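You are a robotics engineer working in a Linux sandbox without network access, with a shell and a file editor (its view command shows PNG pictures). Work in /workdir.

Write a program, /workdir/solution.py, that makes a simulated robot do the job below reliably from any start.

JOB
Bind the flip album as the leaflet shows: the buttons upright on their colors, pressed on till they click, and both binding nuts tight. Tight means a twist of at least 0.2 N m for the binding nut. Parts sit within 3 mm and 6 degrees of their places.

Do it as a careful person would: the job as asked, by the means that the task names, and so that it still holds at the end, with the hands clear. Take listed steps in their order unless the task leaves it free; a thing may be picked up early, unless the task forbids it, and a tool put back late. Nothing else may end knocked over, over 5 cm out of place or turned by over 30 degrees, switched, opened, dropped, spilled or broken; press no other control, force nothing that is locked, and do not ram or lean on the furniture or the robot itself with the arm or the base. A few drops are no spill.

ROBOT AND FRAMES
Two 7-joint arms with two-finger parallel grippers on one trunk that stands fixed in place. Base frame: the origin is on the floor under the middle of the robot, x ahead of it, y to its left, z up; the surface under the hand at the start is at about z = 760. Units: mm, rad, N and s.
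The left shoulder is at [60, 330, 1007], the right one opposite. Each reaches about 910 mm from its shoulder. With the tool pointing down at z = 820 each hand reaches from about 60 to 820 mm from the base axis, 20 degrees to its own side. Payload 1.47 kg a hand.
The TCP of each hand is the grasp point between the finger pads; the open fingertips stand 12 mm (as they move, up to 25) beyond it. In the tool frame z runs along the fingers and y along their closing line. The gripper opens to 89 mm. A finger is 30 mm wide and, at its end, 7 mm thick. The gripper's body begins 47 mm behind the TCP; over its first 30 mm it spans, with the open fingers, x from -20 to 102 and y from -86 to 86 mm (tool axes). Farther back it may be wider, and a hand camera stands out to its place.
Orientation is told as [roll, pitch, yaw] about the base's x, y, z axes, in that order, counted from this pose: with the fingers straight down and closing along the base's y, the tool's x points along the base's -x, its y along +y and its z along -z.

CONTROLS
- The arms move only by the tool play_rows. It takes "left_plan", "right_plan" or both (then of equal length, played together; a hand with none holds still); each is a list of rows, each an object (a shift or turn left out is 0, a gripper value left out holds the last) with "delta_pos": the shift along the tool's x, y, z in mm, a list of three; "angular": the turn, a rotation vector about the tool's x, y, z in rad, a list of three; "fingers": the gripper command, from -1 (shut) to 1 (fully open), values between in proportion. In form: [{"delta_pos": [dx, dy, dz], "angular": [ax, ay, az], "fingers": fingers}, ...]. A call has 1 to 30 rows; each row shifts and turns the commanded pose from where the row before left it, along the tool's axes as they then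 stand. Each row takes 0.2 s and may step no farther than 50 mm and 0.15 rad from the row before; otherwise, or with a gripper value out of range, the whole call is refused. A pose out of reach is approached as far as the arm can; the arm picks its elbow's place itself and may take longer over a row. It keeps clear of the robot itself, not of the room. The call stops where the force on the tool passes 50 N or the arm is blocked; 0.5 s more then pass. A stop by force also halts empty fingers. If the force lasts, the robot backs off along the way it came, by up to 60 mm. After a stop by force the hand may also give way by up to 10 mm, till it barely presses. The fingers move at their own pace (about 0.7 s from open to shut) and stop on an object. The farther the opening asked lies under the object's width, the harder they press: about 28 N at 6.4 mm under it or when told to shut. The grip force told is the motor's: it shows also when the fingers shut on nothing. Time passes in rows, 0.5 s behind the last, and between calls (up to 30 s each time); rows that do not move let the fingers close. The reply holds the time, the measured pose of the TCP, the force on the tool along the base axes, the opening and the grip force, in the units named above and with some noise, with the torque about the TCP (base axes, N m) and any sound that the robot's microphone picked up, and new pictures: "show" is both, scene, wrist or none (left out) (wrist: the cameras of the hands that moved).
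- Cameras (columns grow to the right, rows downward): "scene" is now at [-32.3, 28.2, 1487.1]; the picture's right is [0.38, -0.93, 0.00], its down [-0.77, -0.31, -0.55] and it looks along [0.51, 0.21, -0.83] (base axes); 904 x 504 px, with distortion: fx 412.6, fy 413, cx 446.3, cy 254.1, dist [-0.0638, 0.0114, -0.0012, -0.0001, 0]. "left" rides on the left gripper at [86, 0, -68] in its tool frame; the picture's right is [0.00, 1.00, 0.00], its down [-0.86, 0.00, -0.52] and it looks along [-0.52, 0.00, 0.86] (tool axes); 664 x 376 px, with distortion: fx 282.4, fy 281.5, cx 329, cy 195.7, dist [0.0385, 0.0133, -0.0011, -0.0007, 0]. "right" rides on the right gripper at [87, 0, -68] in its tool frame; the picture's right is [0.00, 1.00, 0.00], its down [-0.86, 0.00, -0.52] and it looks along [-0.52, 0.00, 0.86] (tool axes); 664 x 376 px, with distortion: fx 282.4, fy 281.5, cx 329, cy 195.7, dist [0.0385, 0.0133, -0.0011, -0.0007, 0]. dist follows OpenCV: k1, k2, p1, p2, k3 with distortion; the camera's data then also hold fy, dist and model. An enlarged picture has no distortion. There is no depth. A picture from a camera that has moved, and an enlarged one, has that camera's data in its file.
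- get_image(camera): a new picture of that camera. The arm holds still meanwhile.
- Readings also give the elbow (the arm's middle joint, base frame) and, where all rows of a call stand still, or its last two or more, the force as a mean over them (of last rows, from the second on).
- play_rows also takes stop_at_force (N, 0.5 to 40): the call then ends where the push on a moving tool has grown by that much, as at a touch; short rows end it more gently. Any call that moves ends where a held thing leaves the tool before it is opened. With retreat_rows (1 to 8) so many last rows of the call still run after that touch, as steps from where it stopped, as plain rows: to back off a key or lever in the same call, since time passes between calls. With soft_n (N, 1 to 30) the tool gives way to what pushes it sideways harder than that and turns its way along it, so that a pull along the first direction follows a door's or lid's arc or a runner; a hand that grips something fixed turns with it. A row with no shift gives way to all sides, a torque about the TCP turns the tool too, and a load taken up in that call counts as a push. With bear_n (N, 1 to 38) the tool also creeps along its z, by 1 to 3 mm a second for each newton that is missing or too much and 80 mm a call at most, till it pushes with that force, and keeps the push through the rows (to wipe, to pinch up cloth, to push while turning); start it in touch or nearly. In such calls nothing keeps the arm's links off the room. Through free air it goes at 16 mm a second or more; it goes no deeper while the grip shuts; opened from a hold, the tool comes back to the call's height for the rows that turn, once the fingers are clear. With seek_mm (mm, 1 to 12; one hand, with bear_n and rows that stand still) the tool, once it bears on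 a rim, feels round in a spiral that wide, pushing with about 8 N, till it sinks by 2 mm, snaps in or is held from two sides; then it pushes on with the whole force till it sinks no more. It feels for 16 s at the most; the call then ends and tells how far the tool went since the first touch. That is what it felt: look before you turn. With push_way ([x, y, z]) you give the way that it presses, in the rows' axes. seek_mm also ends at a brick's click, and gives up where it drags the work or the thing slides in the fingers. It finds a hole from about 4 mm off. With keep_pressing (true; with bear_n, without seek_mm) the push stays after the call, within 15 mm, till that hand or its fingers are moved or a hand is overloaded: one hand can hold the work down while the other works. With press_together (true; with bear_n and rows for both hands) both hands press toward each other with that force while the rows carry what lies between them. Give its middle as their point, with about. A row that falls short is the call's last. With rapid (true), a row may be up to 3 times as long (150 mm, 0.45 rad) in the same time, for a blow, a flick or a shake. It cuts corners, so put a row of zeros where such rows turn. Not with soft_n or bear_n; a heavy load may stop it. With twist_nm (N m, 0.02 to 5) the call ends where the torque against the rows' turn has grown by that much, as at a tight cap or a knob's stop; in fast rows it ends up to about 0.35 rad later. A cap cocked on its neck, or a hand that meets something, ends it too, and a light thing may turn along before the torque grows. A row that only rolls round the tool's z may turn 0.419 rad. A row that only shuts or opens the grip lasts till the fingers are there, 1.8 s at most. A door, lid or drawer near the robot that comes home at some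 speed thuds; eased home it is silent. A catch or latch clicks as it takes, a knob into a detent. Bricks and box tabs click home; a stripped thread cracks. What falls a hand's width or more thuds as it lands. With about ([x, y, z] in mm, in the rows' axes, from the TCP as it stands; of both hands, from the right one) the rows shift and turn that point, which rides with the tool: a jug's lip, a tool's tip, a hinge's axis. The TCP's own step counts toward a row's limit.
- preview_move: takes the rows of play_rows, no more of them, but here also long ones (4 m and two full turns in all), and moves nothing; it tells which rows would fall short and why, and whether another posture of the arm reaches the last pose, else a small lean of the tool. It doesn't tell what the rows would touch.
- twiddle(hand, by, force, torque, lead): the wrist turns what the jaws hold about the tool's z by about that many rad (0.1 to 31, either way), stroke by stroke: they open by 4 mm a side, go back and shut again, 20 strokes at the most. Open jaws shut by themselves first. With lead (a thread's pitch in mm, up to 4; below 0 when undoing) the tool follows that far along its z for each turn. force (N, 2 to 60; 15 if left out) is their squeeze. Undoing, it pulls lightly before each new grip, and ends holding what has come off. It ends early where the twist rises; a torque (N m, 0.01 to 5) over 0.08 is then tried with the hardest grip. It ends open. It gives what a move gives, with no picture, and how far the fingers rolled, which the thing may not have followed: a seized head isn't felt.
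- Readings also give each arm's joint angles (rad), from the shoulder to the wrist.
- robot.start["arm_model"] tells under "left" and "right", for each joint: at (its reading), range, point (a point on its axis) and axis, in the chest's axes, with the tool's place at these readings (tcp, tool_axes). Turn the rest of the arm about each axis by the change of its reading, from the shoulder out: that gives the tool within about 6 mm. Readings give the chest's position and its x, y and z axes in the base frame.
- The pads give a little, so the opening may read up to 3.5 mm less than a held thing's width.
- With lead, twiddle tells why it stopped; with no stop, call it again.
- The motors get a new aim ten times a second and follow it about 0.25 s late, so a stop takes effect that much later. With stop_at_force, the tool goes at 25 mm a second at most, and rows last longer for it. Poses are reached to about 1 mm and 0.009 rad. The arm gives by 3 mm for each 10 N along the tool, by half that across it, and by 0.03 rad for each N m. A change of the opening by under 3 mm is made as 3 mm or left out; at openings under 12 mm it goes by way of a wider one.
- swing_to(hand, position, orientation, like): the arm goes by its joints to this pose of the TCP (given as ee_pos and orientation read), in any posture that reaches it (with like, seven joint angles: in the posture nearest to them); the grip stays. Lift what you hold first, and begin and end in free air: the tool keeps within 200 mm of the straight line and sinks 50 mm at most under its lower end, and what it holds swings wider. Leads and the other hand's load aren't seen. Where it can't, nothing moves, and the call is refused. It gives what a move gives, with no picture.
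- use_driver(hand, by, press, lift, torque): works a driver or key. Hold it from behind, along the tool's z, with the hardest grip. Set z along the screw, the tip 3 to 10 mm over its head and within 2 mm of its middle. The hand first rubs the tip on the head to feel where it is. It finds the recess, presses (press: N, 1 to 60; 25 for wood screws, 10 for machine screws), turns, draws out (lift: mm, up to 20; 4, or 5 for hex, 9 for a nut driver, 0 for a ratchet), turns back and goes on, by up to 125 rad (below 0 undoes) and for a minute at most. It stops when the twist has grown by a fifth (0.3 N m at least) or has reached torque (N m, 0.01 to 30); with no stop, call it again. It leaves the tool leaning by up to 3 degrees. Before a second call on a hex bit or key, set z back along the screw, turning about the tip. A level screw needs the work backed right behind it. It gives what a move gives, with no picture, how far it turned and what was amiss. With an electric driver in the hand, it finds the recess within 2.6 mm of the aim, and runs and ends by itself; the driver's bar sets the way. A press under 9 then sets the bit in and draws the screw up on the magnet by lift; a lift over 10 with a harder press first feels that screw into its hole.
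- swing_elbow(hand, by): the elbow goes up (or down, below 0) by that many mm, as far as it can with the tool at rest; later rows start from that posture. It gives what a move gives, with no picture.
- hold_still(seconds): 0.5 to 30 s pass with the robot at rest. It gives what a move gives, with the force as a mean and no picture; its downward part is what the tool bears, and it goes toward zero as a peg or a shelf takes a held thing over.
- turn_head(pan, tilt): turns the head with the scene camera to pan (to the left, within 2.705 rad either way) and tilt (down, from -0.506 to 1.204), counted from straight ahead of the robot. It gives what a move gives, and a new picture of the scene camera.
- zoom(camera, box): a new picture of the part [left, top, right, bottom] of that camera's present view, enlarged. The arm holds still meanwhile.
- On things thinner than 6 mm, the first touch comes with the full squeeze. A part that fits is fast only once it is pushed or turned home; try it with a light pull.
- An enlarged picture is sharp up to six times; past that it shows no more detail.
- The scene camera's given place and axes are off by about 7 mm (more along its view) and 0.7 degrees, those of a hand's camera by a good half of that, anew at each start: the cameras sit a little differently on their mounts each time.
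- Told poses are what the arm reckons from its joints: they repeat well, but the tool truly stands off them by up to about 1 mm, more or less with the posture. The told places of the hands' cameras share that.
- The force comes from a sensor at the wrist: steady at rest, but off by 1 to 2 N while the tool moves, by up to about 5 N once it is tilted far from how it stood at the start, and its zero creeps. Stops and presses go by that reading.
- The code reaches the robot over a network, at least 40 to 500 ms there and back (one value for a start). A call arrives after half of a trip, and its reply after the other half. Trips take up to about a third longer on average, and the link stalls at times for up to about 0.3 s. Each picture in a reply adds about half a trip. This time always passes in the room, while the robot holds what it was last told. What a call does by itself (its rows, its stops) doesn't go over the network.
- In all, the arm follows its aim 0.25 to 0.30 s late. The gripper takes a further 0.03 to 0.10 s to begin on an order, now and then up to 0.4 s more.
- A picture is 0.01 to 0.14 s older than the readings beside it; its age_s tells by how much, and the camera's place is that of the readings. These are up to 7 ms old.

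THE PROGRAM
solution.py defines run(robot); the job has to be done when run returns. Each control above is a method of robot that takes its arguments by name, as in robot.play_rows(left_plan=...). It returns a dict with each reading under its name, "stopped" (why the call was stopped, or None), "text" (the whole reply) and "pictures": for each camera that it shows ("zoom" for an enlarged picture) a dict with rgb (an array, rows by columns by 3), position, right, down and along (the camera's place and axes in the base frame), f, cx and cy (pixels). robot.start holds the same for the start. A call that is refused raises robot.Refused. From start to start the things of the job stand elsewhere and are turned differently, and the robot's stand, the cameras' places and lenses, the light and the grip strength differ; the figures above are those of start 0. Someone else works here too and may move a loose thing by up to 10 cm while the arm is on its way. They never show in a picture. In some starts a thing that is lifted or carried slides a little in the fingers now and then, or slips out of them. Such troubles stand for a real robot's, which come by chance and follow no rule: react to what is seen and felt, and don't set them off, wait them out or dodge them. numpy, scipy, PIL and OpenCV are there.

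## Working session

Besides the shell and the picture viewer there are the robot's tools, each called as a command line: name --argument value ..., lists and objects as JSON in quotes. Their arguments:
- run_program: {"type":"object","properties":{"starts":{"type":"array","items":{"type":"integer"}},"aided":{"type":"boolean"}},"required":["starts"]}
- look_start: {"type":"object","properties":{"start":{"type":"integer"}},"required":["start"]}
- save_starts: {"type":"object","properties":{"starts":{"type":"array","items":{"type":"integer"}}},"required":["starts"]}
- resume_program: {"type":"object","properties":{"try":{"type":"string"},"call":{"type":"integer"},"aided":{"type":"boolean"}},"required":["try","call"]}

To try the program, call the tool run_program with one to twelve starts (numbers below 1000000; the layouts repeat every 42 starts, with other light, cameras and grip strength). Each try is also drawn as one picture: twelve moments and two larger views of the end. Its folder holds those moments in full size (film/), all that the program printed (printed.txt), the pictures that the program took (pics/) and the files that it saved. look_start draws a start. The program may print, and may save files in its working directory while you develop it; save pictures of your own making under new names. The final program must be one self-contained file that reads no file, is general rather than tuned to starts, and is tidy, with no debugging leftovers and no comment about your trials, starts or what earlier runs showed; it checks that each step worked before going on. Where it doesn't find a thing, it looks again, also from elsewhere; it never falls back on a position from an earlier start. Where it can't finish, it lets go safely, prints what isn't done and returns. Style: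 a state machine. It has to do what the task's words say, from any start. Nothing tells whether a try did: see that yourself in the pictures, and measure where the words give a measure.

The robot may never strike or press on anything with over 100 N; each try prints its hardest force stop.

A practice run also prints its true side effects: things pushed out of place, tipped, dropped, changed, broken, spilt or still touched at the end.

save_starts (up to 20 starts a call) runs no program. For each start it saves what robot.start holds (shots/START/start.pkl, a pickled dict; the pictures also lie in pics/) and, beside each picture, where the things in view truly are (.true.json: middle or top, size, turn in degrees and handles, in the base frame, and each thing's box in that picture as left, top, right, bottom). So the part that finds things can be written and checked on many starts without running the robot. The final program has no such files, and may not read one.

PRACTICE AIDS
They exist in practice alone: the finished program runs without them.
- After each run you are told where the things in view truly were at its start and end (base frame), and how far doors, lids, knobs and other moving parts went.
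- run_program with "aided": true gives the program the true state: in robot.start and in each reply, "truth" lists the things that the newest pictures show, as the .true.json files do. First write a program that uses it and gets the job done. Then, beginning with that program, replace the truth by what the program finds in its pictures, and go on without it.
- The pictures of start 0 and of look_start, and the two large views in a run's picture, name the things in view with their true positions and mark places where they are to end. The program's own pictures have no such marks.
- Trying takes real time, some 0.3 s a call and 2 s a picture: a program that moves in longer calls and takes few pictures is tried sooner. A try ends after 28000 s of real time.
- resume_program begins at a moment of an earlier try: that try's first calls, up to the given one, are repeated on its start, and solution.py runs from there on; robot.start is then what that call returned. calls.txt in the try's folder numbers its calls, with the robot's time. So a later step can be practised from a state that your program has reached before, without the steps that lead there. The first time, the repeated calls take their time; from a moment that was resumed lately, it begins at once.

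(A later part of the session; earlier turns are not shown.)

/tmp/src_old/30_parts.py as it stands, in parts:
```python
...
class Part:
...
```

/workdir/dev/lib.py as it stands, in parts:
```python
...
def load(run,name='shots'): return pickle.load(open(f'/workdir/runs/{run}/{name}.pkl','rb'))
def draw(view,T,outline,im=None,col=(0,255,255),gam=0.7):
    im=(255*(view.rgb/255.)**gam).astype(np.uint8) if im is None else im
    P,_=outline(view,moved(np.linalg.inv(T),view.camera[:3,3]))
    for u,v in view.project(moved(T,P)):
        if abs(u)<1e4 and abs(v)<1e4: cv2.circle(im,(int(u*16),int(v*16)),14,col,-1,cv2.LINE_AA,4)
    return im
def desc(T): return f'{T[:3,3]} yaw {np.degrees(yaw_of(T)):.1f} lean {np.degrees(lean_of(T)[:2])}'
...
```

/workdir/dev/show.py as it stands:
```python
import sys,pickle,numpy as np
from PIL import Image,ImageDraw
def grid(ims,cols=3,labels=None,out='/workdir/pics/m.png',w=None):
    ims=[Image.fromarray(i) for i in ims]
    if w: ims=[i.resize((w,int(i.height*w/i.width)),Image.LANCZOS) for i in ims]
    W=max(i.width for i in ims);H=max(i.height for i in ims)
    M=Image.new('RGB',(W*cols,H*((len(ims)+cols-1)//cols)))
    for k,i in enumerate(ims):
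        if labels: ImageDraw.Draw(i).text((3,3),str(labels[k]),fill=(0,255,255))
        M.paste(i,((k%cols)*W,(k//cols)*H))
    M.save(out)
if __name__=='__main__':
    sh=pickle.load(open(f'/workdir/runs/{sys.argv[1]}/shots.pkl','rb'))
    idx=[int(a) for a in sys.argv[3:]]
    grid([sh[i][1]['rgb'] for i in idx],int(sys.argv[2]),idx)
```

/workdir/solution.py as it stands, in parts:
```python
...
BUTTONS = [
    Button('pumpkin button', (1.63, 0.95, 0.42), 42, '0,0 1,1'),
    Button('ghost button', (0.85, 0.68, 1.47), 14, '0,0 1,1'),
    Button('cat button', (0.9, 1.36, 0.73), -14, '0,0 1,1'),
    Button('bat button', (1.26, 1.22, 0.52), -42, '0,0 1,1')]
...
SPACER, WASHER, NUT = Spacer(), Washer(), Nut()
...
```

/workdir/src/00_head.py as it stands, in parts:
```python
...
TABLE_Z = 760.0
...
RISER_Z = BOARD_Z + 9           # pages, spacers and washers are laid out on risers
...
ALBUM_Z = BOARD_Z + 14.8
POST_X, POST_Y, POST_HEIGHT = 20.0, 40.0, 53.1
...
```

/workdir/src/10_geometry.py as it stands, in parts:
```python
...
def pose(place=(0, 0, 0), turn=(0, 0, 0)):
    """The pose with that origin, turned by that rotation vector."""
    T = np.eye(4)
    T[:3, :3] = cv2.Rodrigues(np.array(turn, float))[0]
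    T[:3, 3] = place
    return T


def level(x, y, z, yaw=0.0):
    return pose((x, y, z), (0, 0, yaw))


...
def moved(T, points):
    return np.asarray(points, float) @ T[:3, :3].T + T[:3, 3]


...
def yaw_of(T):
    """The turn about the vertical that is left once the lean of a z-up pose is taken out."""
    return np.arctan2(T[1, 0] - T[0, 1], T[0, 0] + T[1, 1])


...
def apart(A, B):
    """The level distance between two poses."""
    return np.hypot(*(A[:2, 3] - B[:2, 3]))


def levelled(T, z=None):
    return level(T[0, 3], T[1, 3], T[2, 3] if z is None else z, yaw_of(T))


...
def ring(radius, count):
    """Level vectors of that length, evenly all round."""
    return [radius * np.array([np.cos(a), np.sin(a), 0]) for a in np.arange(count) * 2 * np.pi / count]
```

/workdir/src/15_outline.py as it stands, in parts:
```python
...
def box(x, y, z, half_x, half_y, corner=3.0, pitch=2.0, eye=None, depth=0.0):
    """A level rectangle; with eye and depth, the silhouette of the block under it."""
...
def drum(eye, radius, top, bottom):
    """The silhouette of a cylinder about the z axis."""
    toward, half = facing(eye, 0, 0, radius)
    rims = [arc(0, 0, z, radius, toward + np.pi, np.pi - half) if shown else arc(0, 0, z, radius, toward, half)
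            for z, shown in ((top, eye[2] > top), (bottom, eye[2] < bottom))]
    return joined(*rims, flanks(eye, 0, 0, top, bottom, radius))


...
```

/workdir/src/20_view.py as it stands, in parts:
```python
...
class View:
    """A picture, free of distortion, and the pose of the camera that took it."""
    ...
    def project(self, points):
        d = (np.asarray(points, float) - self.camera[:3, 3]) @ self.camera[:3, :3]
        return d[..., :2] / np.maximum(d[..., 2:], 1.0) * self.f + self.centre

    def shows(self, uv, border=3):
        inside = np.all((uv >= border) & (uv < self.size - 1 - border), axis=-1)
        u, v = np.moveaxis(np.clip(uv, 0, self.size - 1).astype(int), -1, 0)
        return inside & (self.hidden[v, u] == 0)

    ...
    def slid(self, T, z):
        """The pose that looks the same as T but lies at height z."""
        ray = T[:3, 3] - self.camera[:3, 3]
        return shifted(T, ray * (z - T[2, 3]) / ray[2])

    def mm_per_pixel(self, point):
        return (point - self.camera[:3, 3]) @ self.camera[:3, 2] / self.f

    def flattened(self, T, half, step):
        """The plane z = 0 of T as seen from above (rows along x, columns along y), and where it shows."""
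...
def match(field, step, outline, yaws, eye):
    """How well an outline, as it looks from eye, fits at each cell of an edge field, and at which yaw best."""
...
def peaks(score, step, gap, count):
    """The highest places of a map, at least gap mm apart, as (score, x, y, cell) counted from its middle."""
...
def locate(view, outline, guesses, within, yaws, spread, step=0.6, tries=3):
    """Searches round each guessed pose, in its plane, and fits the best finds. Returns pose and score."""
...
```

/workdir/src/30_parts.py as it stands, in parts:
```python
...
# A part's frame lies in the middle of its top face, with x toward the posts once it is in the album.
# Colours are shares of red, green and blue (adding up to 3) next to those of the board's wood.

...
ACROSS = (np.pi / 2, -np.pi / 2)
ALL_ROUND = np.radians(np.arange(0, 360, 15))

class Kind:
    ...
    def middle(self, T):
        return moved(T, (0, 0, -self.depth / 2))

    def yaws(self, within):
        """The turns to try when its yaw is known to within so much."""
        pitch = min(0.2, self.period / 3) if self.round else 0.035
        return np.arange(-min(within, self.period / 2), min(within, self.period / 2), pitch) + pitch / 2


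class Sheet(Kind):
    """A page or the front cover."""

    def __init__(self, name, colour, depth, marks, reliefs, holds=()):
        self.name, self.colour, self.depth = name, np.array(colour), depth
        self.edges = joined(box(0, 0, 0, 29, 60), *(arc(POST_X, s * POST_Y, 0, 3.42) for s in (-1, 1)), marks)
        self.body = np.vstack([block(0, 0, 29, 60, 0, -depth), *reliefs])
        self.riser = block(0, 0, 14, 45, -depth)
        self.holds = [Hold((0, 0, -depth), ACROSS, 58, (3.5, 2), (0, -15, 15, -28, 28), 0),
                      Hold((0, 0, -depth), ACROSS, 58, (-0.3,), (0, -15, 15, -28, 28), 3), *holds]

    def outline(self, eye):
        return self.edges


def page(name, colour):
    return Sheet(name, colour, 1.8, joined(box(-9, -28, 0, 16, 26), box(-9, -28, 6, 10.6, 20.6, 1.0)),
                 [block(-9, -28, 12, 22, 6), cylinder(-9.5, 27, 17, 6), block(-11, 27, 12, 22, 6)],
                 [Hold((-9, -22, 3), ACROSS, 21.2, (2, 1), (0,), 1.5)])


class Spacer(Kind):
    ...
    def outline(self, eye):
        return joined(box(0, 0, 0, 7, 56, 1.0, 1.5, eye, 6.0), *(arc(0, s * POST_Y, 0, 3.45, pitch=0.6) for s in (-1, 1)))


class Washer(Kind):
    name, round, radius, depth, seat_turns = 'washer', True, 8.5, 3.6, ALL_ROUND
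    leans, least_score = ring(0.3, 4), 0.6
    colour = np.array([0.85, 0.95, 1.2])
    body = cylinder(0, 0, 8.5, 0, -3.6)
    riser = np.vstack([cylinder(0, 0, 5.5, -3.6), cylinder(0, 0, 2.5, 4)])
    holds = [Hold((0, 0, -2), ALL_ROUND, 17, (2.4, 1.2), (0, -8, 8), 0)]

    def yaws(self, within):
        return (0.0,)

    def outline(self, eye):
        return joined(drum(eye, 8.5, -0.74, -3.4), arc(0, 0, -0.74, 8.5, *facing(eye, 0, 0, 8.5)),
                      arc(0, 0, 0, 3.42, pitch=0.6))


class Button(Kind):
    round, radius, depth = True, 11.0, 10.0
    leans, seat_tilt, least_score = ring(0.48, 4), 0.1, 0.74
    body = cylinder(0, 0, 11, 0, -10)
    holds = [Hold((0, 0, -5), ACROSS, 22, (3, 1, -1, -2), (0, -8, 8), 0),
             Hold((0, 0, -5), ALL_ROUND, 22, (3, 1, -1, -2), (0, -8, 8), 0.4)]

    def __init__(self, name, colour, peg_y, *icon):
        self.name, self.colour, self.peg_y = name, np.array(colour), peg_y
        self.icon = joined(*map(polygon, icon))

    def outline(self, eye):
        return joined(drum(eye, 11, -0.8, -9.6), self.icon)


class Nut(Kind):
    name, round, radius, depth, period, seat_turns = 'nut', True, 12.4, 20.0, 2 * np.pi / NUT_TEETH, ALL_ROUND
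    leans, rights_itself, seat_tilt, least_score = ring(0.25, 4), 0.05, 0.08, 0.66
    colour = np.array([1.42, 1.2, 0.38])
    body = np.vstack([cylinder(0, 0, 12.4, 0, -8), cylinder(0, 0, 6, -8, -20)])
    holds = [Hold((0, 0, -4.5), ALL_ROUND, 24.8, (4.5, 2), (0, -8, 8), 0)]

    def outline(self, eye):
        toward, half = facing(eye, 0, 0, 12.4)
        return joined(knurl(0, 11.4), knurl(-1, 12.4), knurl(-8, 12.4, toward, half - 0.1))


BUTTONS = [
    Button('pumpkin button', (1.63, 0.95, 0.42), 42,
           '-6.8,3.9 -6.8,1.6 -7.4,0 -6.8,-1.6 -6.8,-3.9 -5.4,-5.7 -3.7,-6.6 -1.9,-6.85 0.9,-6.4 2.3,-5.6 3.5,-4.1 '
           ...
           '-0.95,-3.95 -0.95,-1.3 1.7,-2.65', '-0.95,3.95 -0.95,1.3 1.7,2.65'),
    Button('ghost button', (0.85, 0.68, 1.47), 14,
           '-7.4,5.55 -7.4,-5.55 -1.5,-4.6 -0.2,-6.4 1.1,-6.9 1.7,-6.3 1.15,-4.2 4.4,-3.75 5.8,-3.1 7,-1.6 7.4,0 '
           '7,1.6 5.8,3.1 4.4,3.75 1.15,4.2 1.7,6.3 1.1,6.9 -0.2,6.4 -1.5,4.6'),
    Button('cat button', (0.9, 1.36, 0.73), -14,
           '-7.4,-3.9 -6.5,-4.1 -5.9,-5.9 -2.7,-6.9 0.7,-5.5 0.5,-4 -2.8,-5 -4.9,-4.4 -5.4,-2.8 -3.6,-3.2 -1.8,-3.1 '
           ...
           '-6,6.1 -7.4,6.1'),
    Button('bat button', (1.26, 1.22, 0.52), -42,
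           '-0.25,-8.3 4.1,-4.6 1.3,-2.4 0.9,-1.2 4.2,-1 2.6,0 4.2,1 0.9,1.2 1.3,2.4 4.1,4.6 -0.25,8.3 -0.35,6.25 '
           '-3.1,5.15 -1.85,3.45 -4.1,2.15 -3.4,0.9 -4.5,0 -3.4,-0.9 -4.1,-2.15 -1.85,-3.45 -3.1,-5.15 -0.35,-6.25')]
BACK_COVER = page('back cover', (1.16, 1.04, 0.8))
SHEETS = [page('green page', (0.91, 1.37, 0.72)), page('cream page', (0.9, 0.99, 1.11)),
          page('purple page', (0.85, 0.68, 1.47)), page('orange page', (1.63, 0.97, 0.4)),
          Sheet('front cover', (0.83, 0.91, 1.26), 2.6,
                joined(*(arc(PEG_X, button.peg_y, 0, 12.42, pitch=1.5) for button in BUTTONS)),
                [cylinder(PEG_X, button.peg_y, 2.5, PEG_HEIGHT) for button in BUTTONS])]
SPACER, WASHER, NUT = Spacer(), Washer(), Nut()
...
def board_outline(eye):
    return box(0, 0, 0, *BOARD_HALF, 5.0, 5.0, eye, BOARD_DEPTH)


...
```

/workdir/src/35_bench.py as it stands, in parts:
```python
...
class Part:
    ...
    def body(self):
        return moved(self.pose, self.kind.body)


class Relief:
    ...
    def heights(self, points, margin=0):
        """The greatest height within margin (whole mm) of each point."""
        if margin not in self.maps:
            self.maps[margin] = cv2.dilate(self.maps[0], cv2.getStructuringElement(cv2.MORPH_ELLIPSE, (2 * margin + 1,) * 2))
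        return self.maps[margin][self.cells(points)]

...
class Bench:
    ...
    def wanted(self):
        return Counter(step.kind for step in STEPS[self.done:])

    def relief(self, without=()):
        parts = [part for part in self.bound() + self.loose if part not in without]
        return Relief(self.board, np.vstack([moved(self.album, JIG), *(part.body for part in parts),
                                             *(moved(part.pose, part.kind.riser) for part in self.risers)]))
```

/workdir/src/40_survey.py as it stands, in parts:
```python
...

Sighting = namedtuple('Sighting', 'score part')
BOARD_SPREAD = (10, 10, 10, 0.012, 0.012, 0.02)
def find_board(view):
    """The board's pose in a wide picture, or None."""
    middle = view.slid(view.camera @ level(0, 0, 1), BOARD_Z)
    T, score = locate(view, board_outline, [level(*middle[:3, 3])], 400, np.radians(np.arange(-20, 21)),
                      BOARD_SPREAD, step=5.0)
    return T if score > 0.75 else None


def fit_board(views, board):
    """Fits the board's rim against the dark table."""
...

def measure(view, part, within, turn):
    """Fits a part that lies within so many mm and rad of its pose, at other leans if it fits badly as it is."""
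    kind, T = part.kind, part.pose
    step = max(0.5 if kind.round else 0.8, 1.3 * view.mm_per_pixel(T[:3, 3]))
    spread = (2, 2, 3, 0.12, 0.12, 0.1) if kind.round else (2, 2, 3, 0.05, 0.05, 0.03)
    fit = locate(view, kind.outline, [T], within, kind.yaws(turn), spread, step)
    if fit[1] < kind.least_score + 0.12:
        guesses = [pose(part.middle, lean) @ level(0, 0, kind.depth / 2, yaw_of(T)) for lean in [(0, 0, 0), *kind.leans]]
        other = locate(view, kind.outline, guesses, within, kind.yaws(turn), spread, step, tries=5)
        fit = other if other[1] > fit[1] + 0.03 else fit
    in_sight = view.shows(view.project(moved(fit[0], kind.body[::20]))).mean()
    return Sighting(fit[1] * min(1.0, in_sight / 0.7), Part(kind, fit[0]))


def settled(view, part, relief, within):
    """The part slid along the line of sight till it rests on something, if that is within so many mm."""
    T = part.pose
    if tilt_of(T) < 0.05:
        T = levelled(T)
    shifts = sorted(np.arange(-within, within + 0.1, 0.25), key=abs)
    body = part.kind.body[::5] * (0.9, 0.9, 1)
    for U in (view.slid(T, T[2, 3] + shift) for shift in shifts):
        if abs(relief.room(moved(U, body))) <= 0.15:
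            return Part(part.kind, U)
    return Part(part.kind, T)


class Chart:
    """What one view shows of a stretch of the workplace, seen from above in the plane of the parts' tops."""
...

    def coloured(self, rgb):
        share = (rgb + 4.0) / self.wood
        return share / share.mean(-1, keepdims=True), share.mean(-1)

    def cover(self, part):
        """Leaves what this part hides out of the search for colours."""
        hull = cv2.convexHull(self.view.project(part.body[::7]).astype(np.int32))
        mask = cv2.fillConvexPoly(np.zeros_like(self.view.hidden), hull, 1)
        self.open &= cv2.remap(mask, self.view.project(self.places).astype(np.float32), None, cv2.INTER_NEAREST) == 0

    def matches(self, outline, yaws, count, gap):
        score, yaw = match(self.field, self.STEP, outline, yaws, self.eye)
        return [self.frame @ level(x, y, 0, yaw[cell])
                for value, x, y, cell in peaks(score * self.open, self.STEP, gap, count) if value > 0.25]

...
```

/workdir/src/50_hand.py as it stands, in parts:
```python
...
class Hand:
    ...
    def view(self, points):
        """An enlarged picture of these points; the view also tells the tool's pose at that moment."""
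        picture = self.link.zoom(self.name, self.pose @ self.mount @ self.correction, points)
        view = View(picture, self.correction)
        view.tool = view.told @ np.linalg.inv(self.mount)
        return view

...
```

View /workdir/pics/m.png

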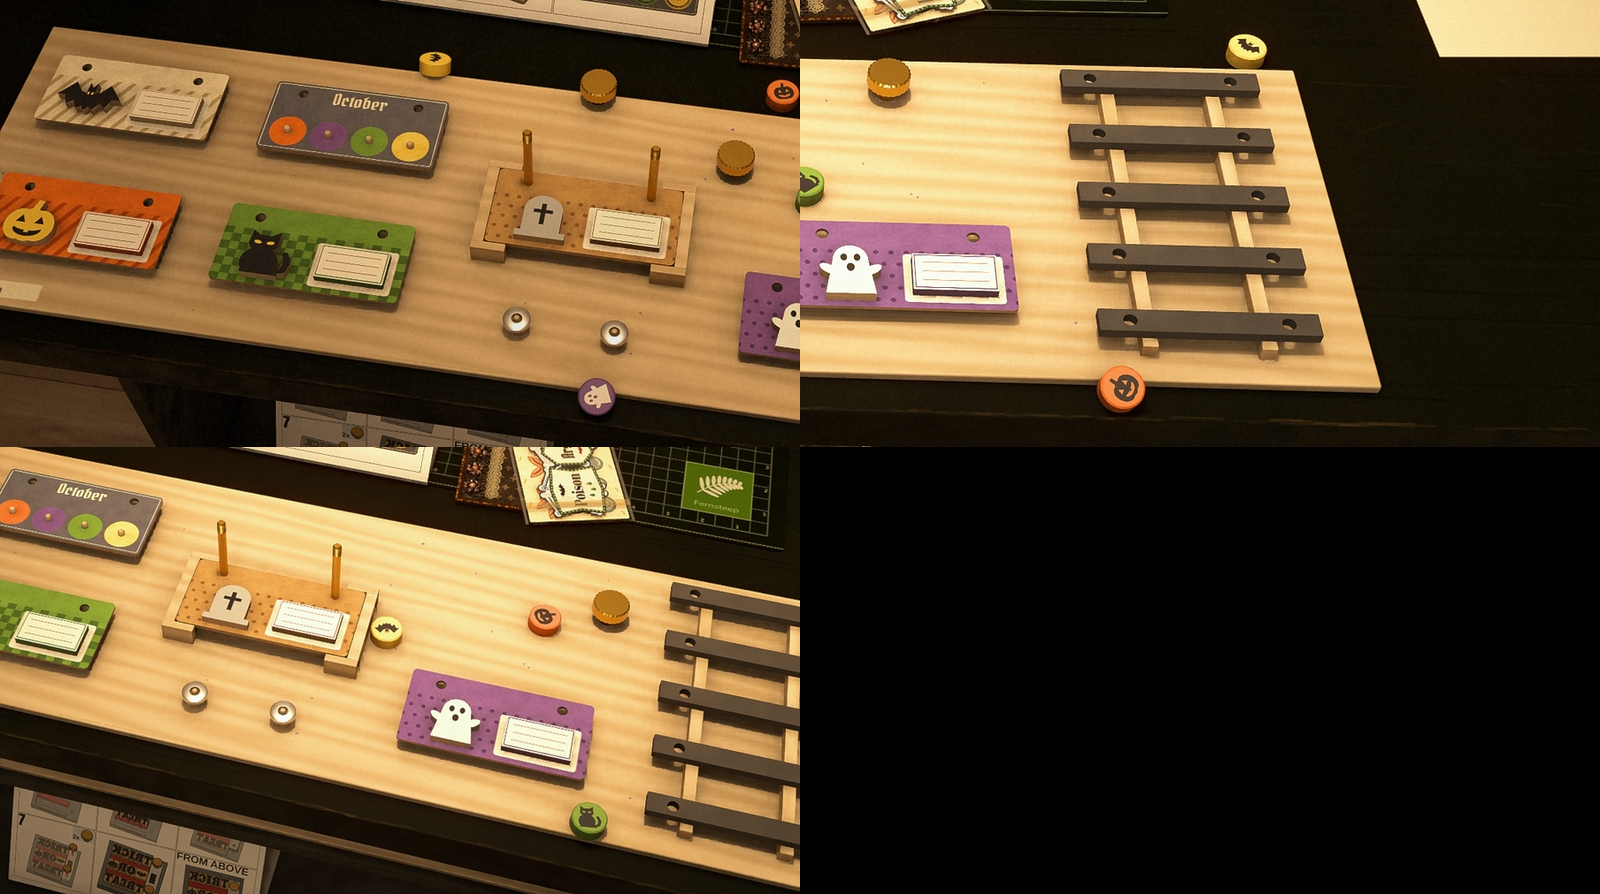

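```bash
cd /workdir && python - <<'E'
s=open('src/30_parts.py').read()
s=s.replace("# Colours are shares of red, green and blue (adding up to 3) next to those of the board's wood.","# Colours are shares of red and green (red, green and blue add up to 3) next to those of the board's wood,\n# in dim and in bright light.")
s=s.replace("self.name, self.colour, self.depth = name, np.array(colour), depth","self.name, self.shades, self.depth = name, shades, depth")
s=s.replace("def __init__(self, name, colour, depth, marks","def __init__(self, name, shades, depth, marks")
s=s.replace("def page(name, colour):\n    return Sheet(name, colour,","def page(name, *shades):\n    return Sheet(name, shades,")
s=s.replace("    colour = np.array([0.85, 0.95, 1.2])","    shades = ((0.92, 0.97), (0.8, 0.93))")
s=s.replace("    colour = np.array([1.42, 1.2, 0.38])","    shades = ((1.42, 1.2), (1.3, 1.18))")
s=s.replace('''    def __init__(self, name, colour, peg_y, *icon):
        self.name, self.colour, self.peg_y = name, np.array(colour), peg_y''','''    def __init__(self, name, shades, peg_y, *icon):
        self.name, self.shades, self.peg_y = name, shades, peg_y''')
s=s.replace("(1.63, 0.95, 0.42), 42","((1.6, 0.96), (1.4, 0.95), (1.2, 0.95)), 42").replace("(0.85, 0.68, 1.47), 14","((0.85, 0.7), (0.95, 0.72)), 14")
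s=s.replace("(0.9, 1.36, 0.73), -14","((0.9, 1.36), (0.93, 1.27)), -14").replace("(1.26, 1.22, 0.52), -42","((1.24, 1.22), (1.07, 1.17), (0.9, 1.1)), -42")
s=s.replace("(1.16, 1.04, 0.8)","(1.16, 1.04)").replace("(0.91, 1.37, 0.72)","(0.91, 1.37)").replace("(0.9, 0.99, 1.11)","(0.9, 0.99)").replace("(0.85, 0.68, 1.47)","(0.85, 0.68)").replace("(1.63, 0.97, 0.4)","(1.63, 0.97), (1.4, 0.95)").replace("(0.83, 0.91, 1.26), 2.6","((0.83, 0.91),), 2.6")
s=s.replace('''    def yaws(self, within):
        """The turns''','''    def unlike(self, colour):
        return np.min([np.linalg.norm(colour - shade, axis=-1) for shade in self.shades], axis=0)

    def yaws(self, within):
        """The turns''')
open('src/30_parts.py','w').write(s)
s=open('src/40_survey.py').read()
s=s.replace("Sighting = namedtuple('Sighting', 'score part')","Sighting = namedtuple('Sighting', 'score part view')\nHint = namedtuple('Hint', 'value kind pose chart')")
a=s.index("def measure("); b=s.index("def settled(")
s=s[:a]+'''def measure(view, part, within, yaws):
    """Fits a part within so many mm of its pose and near one of these turns, at other leans if need be."""
    kind, T = part.kind, part.pose
    step = max(0.5 if kind.round else 0.8, 1.3 * view.mm_per_pixel(T[:3, 3]))
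    spread = (2, 2, 3, 0.12, 0.12, 0.1) if kind.round else (2, 2, 3, 0.05, 0.05, 0.03)
    fit = locate(view, kind.outline, [T], within, yaws, spread, step)
    if fit[1] < kind.least_score + 0.1:
        guesses = [pose(part.middle, lean) @ level(0, 0, kind.depth / 2, yaw_of(T)) for lean in [(0, 0, 0), *kind.leans]]
        other = locate(view, kind.outline, guesses, within, yaws, spread, step, tries=5)
        fit = other if other[1] > fit[1] + 0.03 else fit
    in_sight = view.shows(view.project(moved(fit[0], kind.body[::20]))).mean()
    return Sighting(fit[1] * min(1.0, in_sight / 0.7), Part(kind, fit[0]), view)


'''+s[b:]
a=s.index("    def coloured(self, rgb):"); b=s.index("    def cover(")
s=s[:a]+'''    def coloured(self, rgb):
        share = (rgb + 4.0) / self.wood
        return share[..., :2] / share.mean(-1, keepdims=True), share.mean(-1)

'''+s[b:]
a=s.index("    def matches(")
s=s[:a]+'''    def matches(self, outline, yaws, count, gap, bonus=0.0):
        score, yaw = match(self.field, self.STEP, outline, yaws, self.eye)
        return [(value, self.frame @ level(x, y, 0, yaw[cell]))
                for value, x, y, cell in peaks((score + bonus) * self.open, self.STEP, gap, count) if value > 0.25]

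    def sheet_hints(self):
        for value, T in self.matches(lambda _: box(0, 0, 0, 29, 60), HALF_ROUND, 5, 40):
            bands = [self.view.flattened(T @ level(s * POST_X, 0, 0), (6, 30), 2.0)[0] for s in (-1, 1)]
            colours = [self.coloured(np.median(band, axis=(0, 1)))[0] for band in bands]
            for kind in {min([BACK_COVER, *SHEETS], key=lambda kind: kind.unlike(colour)) for colour in colours}:
                yield Hint(value - min(map(kind.unlike, colours)), kind, T, self)

    def hints(self, kind):
        if kind is SPACER:
            for value, T in self.matches(SPACER.outline, HALF_ROUND, 8, 12):
                strip = self.view.flattened(T, (3, 50), 2.0)[0]
                if self.coloured(np.percentile(strip, 75, axis=(0, 1)))[1] < 0.6:
                    yield Hint(value, kind, T, self)
            return
        alike = np.exp(-(kind.unlike(self.colour) / 0.13) ** 2) * (self.light > 0.12) * self.open
        disc = cv2.getStructuringElement(cv2.MORPH_ELLIPSE, (2 * round(kind.radius / self.STEP) + 1,) * 2)
        share = cv2.filter2D(alike.astype(np.float32), -1, disc / disc.sum())
        rim = lambda eye: drum(eye, kind.radius, 0, -min(kind.depth, 9))
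        for value, T in self.matches(rim, (0.0,), 4, 22, 0.6 * share):
            yield Hint(value, kind, T, self)

    def fitted(self, kind, T):
        """Fits a part whose top shows at T; it is taken to lie on what the line of sight meets first."""
        for z in np.arange(ALBUM_Z + POST_HEIGHT, TABLE_Z, -1.0):
            top = self.view.slid(T, z + kind.depth)
            if np.median(self.relief.heights(moved(top, ring(4, 6)))) >= z:
                break
        if kind.round:
            return measure(self.view, Part(kind, top), 7, kind.yaws(np.pi))
        flips = np.arange(0, kind.period, np.pi)
        return measure(self.view, Part(kind, top), 4, np.add.outer(flips, kind.yaws(0.05)).ravel())


def same_place(a, b):
    """Whether two parts lie so that they can only be one and the same thing."""
    return (a.kind.round == b.kind.round and isinstance(a.kind, Sheet) == isinstance(b.kind, Sheet)
            and np.linalg.norm(a.middle[:2] - b.middle[:2]) < (14 if a.kind.round else 10)
            and abs(a.middle[2] - b.middle[2]) < 20)


def confirmed(hints, wanted, known):
    """Follows up the hints, best first, till the wanted parts are found for sure. Known parts are passed by."""
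    found, tried = [], []
    for hint in sorted(hints, key=lambda hint: -hint.value):
        sure = [s.part for s in found if s.score >= s.part.kind.least_score + 0.1]
        earlier = [other for other in tried if other.kind is hint.kind]
        if (sum(part.kind is hint.kind for part in sure) >= wanted[hint.kind] or len(earlier) >= wanted[hint.kind] + 5
                or any(apart(hint.pose, other.pose) < 8 for other in earlier)):
            continue
        tried.append(hint)
        found.append(hint.chart.fitted(hint.kind, hint.pose))
    kept = []
    for sighting in sorted(found, key=lambda s: s.part.kind.least_score - s.score):
        part, others = sighting.part, [s.part for s in kept]
        if (sighting.score >= part.kind.least_score and sum(o.kind is part.kind for o in others) < wanted[part.kind]
                and not any(same_place(part, other) for other in others + known)):
            kept.append(sighting)
    return kept


def sightings(charts, wanted, known):
    """The wanted parts (so many of each kind) that the charts show, apart from the known ones."""
    hints = [hint for chart in charts if set(wanted) & set(SHEETS) for hint in chart.sheet_hints()]
    hints += [hint for chart in charts if SPACER in wanted for hint in chart.hints(SPACER)]
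    found = confirmed(hints, wanted, known)
    for chart, part in product(charts, known + [sighting.part for sighting in found]):
        if part.kind is not SHEETS[-1]:
            chart.cover(part)
    return found + confirmed([hint for chart, kind in product(charts, wanted) if kind.round
                              for hint in chart.hints(kind)], wanted, known)


'''
open('src/40_survey.py','w').write(s)
s=open('src/30_parts.py').read()
s=s.replace("ALL_ROUND = np.radians(np.arange(0, 360, 15))","ALL_ROUND, HALF_ROUND = np.radians(np.arange(0, 360, 15)), np.radians(np.arange(0, 180, 3))")
open('src/30_parts.py','w').write(s)
E
cat > dev/v4.py <<'E'
from lib import *
import sys
for s in map(int,sys.argv[1:]):
    vs,B,tr=pickle.load(open(f'/tmp/head{s}.pkl','rb')); t0=time.time()
    b=Bench(B); R=b.relief()
    chs=[Chart(v,R,(0,y),(160,175)) for v,y in zip(vs,(-315,-105,105,315))]
    W=b.wanted()
    got=sightings(chs,W,[])
    def d(q,p,v):
        if len(p.kind.riser): p=Part(p.kind,v.slid(levelled(p.pose),RISER_Z+p.kind.depth))
        else: p=settled(v,p,R,15)
        tt=[t for t in tr if t['name'].split()[0]==p.kind.name.split()[0] or (p.kind.name=='front cover' and 'front' in t['name'])]
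        e=min([p.middle-t['centre'] for t in tt],key=np.linalg.norm) if tt else p.middle-B[:3,3]
        return f"{p.kind.name[:3]} {q:.2f} {e[0]:.0f},{e[1]:.0f},{e[2]:.0f}" if q<.85 or np.abs(e[:2]).max()>2.5 else ''
    print(s,len(got),round(time.time()-t0,1),' | '.join(filter(None,(d(*g) for g in sorted(got,key=lambda g:g[1].kind.name)))),'   MISS',[k.name for k in W-Counter(g.part.kind for g in got)])
E
export OMP_NUM_THREADS=1 OPENBLAS_NUM_THREADS=1; cd dev && (python v4.py 0 1 2 3 5 6 > /tmp/a.txt & python v4.py 7 9 11 12 13 17 > /tmp/b.txt; wait; cat /tmp/a.txt /tmp/b.txt)
```

```text
0 18 5.5 bat 0.94 9,4,-10 | cat 0.96 8,-1,-10 | gho 0.94 4,0,-4 | nut 0.79 61,69,1 | nut 0.72 -126,105,9 | pum 0.98 5,0,-9 | was 0.78 -0,0,1 | was 0.76 -0,0,1    MISS []
1 17 7.5 cre 0.81 0,0,-3 | gho 0.92 9,-1,-10 | nut 0.81 87,51,1 | nut 0.75 54,-191,1 | ora 0.82 0,0,-3 | pum 0.98 8,1,-10 | was 0.70 -0,0,1 | was 0.65 -6,-2,1    MISS ['bat button']
2 18 7.6 bat 0.81 9,3,-9 | cat 0.97 8,-1,-10 | cre 0.84 0,0,-3 | gho 0.99 4,0,-9 | nut 0.82 69,-91,1 | nut 0.82 116,8,1 | pum 0.98 4,-0,-4 | was 0.80 -0,-0,1 | was 0.78 -0,0,1    MISS []
3 18 8.3 bat 0.86 8,4,-10 | cat 0.86 8,4,-9 | gho 0.83 8,1,-9 | nut 0.79 130,141,-5 | nut 0.76 88,2,1 | ora 0.81 0,-0,-3 | pum 0.99 7,1,-10 | was 0.77 -0,0,1 | was 0.76 -0,0,1    MISS []
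5 18 6.2 cat 0.99 9,-1,-10 | fro 0.80 0,0,-2 | gho 0.98 11,-0,-10 | nut 0.85 111,-19,1 | nut 0.79 93,-166,1 | pum 0.98 6,-3,-8 | spa 0.86 5,-1,0 | spa 0.83 0,-0,0    MISS []
6 18 6.6 cat 0.95 6,-1,-10 | gho 0.86 7,-4,-9 | gre 0.85 0,0,-3 | nut 0.82 68,-226,1 | nut 0.79 130,281,-5 | ora 0.84 0,0,-3 | pum 0.97 9,-0,-10 | was 0.83 -0,0,1    MISS []
7 18 10.0 bat 0.96 10,-1,-10 | cat 0.98 9,-3,-10 | fro 0.82 1,0,-2 | gho 0.96 5,-3,-7 | nut 0.87 133,357,-2 | nut 0.78 130,25,-5 | pum 0.84 10,-3,-10    MISS []
9 17 4.9 bat 0.89 8,-1,-10 | cat 0.96 7,1,-10 | nut 0.78 -88,-71,1 | nut 0.77 79,47,1 | ora 0.84 0,0,-3 | pum 0.99 4,0,-4 | was 0.76 -0,0,1    MISS ['washer']
11 18 6.1 bat 0.87 6,-5,-9 | cat 0.91 5,-5,-9 | cre 0.84 -1,-11,-3 | fro 0.93 -0,-8,-2 | gho 0.99 7,-4,-10 | gre 0.89 -1,-10,-3 | nut 0.81 19,-121,1 | nut 0.78 131,165,-5 | ora 0.82 -1,-13,-3 | pum 0.99 6,-4,-10 | pur 0.92 -1,-4,-3 | was 0.75 -1,-7,1 | was 0.72 -1,-8,1    MISS []
12 17 7.5 cat 0.98 9,-1,-10 | cre 0.84 0,0,-3 | nut 0.82 97,26,1 | nut 0.78 73,-132,1 | ora 0.79 0,0,-3 | was 0.81 -1,0,1 | was 0.77 -1,0,1    MISS ['bat button']
13 18 6.5 bat 0.96 5,-3,-9 | cat 0.97 8,1,-10 | cre 0.84 0,0,-3 | gho 0.99 9,-1,-10 | nut 0.84 45,-110,1 | nut 0.77 104,26,1 | ora 0.83 -0,0,-3 | pum 0.98 6,3,-8 | spa 0.82 -0,-0,0    MISS []
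17 18 6.5 bat 0.87 9,-3,-10 | cat 0.96 9,-2,-10 | cre 0.84 0,0,-3 | gho 0.93 10,-6,-9 | gre 0.80 -0,0,-3 | nut 0.79 40,-94,1 | nut 0.74 130,-15,-5 | ora 0.82 0,0,-3 | pum 0.95 5,-2,-4 | pur 0.84 -0,-0,-3 | spa 0.83 5,-1,0 | was 0.84 -1,-0,1    MISS []
```

```bash
cd /workdir && sed -i 's/part.kind.body\[::5\]/part.kind.body[::7]/; s/kind.body\[::20\]/kind.body[::7]/' src/40_survey.py && cat > dev/v6.py <<'E'
from lib import *
import sys
ims=[]
for s,k in ((1,BUTTONS[3]),(12,BUTTONS[3]),(9,WASHER),(1,WASHER)):
    vs,B,tr=pickle.load(open(f'/tmp/head{s}.pkl','rb')); t0=time.time()
    b=Bench(B); R=b.relief()
    chs=[Chart(v,R,(0,y),(160,175)) for v,y in zip(vs,(-315,-105,105,315))]
    H=sorted([h for c in chs for h in c.hints(k)],key=lambda h:-h.value)
    for h in H[:9]:
        c=h.pose[:2,3]
        if any(t['name']==k.name and np.hypot(*(c-t['centre'][:2]))<15 for t in tr):
            q,p,v=h.chart.fitted(k,h.pose); print(s,H.index(h) if 0 else [id(x) for x in H].index(id(h)),round(h.value,2),c-B[:2,3],round(q,2),desc(p.pose))
            u=v.project(p.middle).astype(int); 
            im=draw(v,p.pose,lambda _,e:k.outline(e)); ims.append(cv2.resize(np.hstack([a[max(0,u[1]-30):u[1]+30,max(0,u[0]-30):u[0]+30] for a in (v.rgb,im)]),None,fx=3,fy=3))
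d=load('015_start11','data'); v=View(d['head'][0]); ims.append(cv2.resize(draw(v,find_board(v),lambda _,e:board_outline(e)),None,fx=.4,fy=.4))
grid(ims,4)
E
export OMP_NUM_THREADS=1 OPENBLAS_NUM_THREADS=1; cd dev && python v6.py
```

```text
1 1 1.27 [ 112.5  -136.25] 0.74 [600.17  43.47 769.72] yaw -36.8 lean [ 1.46 31.92]
12 1 1.21 [ 113.75 -235.  ] 0.72 [695.9  -55.92 772.94] yaw -81.9 lean [ 2.31 18.11]
12 2 1.19 [ 113.75 -235.  ] 0.71 [703.97 -56.32 767.08] yaw -46.8 lean [ 0.59 27.78]
9 2 1.19 [-78.75  30.  ] 0.76 [349.7  212.62 769.47] yaw -0.0 lean [-4.54 -2.44]
9 3 1.18 [-78.75  30.  ] 0.73 [349.33 212.35 770.27] yaw -0.0 lean [-4.26 -1.97]
9 4 1.15 [-78.75 -30.  ] 0.75 [349.6  151.85 769.68] yaw -0.0 lean [-4.5  -1.44]
9 5 1.15 [-78.75 -30.  ] 0.78 [349.06 151.44 770.75] yaw -0.0 lean [-1.79 -0.3 ]
1 0 1.23 [-78.75  30.  ] 0.65 [394.29 210.3  769.02] yaw 0.0 lean [1.   0.83]
1 3 1.18 [-78.75 -30.  ] 0.7 [400.56 151.89 768.84] yaw 0.0 lean [-2.35 -0.76]
1 4 1.18 [-78.75 -30.  ] 0.7 [400.54 151.85 768.91] yaw 0.0 lean [-1.85 -0.96]
1 5 1.18 [-78.75  30.  ] 0.66 [401.26 213.03 767.69] yaw 0.1 lean [-2.84 -2.05]
```

View /workdir/pics/m.png

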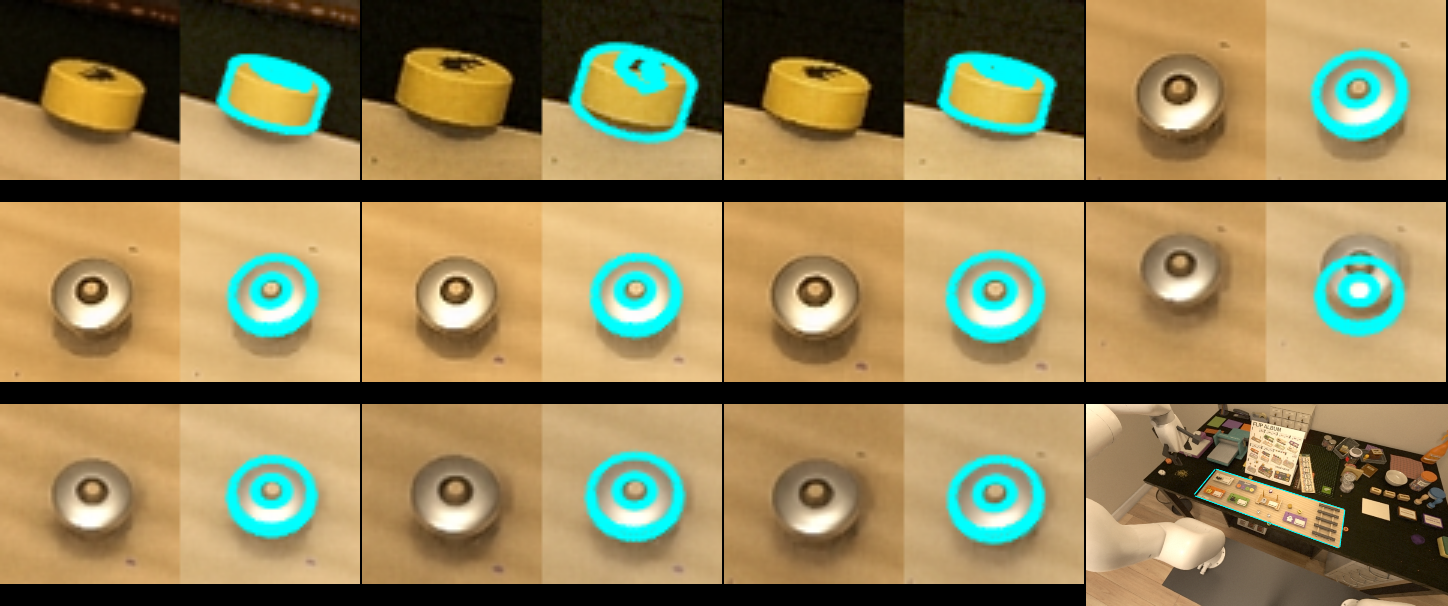

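```bash
cd /workdir && python - <<'E'
s=open('src/40_survey.py').read()
a=s.index("def confirmed("); b=s.index("def sightings(")
s=s[:a]+'''def confirmed(hints, wanted, known):
    """Follows up the hints, best first, till the wanted parts are found for sure. Known parts are passed by."""
    fits, kept = [], []
    for hint in sorted(hints, key=lambda hint: -hint.value):
        kind = hint.kind
        sure = [s for s in kept if s.part.kind is kind and s.score >= kind.least_score + 0.1]
        tried = [other for other, _ in fits if other.kind is kind]
        if len(sure) >= wanted[kind] or len(tried) >= wanted[kind] + 5 or any(apart(hint.pose, o.pose) < 8 for o in tried):
            continue
        fits.append((hint, hint.chart.fitted(kind, hint.pose)))
        kept = []
        for _, sighting in sorted(fits, key=lambda fit: fit[0].kind.least_score - fit[1].score - 0.4 * fit[0].value):
            part, others = sighting.part, [s.part for s in kept]
            if (sighting.score >= part.kind.least_score and sum(o.kind is part.kind for o in others) < wanted[part.kind]
                    and not any(same_place(part, other) for other in others + known)):
                kept.append(sighting)
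    return kept


'''+s[b:]
s=s.replace('''        for value, T in self.matches(rim, (0.0,), 4, 22, 0.6 * share):
            yield Hint(value, kind, T, self)''','''        for value, T in self.matches(rim, (0.0,), 4, 22, 0.6 * share):
            if value > 0.6:
                yield Hint(value, kind, T, self)''')
open('src/40_survey.py','w').write(s)
s=open('src/30_parts.py').read()
s=s.replace("ring(0.48, 4), 0.1, 0.74","ring(0.5, 4), 0.1, 0.7")
open('src/30_parts.py','w').write(s)
E
cat > dev/v7.py <<'E'
from lib import *
d=load('015_start11','data'); B=d['B']
B0=find_board(View(d['head'][0])); vs=[View(x) for x in d['head'][1:]]
T=fit_board(vs,B0); print(desc(B0),desc(T),desc(B))
grid([draw(v,T,lambda _,e:board_outline(e)) for v in vs],2,w=800)
E
export OMP_NUM_THREADS=1 OPENBLAS_NUM_THREADS=1; cd dev && python v7.py;  (python v4.py 0 1 2 3 5 6 > /tmp/a.txt & python v4.py 7 9 11 12 13 17 > /tmp/b.txt; wait; cat /tmp/a.txt /tmp/b.txt)
```

```text
[413.63 184.98 757.51] yaw -0.4 lean [0.22 2.08] [414.18 184.08 754.68] yaw -0.4 lean [0.18 2.09] [425. 180. 766.] yaw 0.0 lean [0. 0.]
0 18 5.8 nut 0.79 53,66,10 | nut 0.72 -123,107,4 | was 0.78 -0,0,1 | was 0.76 -0,0,1    MISS []
1 18 7.4 bat 0.73 1,1,-1 | cre 0.81 0,0,-3 | nut 0.81 79,48,10 | nut 0.75 47,-190,10 | ora 0.82 0,0,-3 | was 0.70 -0,0,1 | was 0.65 -6,-2,1    MISS []
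2 18 6.0 bat 0.80 1,1,-0 | cre 0.84 0,0,-3 | nut 0.82 61,-91,10 | nut 0.82 108,7,10 | was 0.80 -0,-0,1 | was 0.78 -0,0,1    MISS []
3 18 8.6 gho 0.77 2,-0,-1 | nut 0.79 123,137,4 | nut 0.76 81,-0,10 | ora 0.81 0,-0,-3 | was 0.76 -0,0,1 | was 0.77 -0,0,1    MISS []
5 18 6.6 fro 0.80 0,0,-2 | nut 0.85 101,-20,10 | nut 0.79 84,-165,10 | spa 0.86 5,-1,0 | spa 0.83 0,-0,0    MISS []
6 18 6.7 gre 0.85 0,0,-3 | nut 0.82 60,-225,10 | nut 0.79 119,274,7 | ora 0.84 0,0,-3 | was 0.83 -0,0,1    MISS []
7 18 8.1 fro 0.82 1,0,-2 | gho 0.96 4,-3,-6 | nut 0.87 127,355,4 | nut 0.78 116,24,10 | pum 0.83 2,-1,-1    MISS []
9 18 5.1 nut 0.77 72,44,10 | nut 0.78 -92,-72,10 | ora 0.84 0,0,-3 | was 0.76 -0,0,1 | was 0.75 -0,0,1    MISS []
11 18 6.2 bat 0.87 -1,-4,1 | cat 0.91 0,-6,-0 | cre 0.84 -1,-11,-3 | fro 0.93 -0,-8,-2 | gho 0.99 -0,-6,-0 | gre 0.89 -1,-10,-3 | nut 0.81 12,-122,10 | nut 0.78 118,158,10 | ora 0.82 -1,-13,-3 | pur 0.92 -1,-4,-3 | was 0.75 -1,-7,1 | was 0.72 -1,-8,1    MISS []
12 18 8.0 bat 0.72 -2,-0,1 | cre 0.84 0,0,-3 | nut 0.82 88,23,10 | nut 0.78 64,-132,10 | ora 0.79 0,0,-3 | was 0.81 -1,0,1 | was 0.77 -1,0,1    MISS []
13 18 6.9 cre 0.84 0,0,-3 | nut 0.84 37,-110,10 | nut 0.77 95,24,10 | ora 0.83 -0,0,-3 | spa 0.82 -0,-0,0    MISS []
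17 18 6.7 cre 0.84 0,0,-3 | gre 0.80 -0,0,-3 | nut 0.79 31,-94,10 | nut 0.74 120,-16,4 | ora 0.82 0,0,-3 | pur 0.84 -0,-0,-3 | spa 0.83 5,-1,0 | was 0.84 -1,-0,1    MISS []
```

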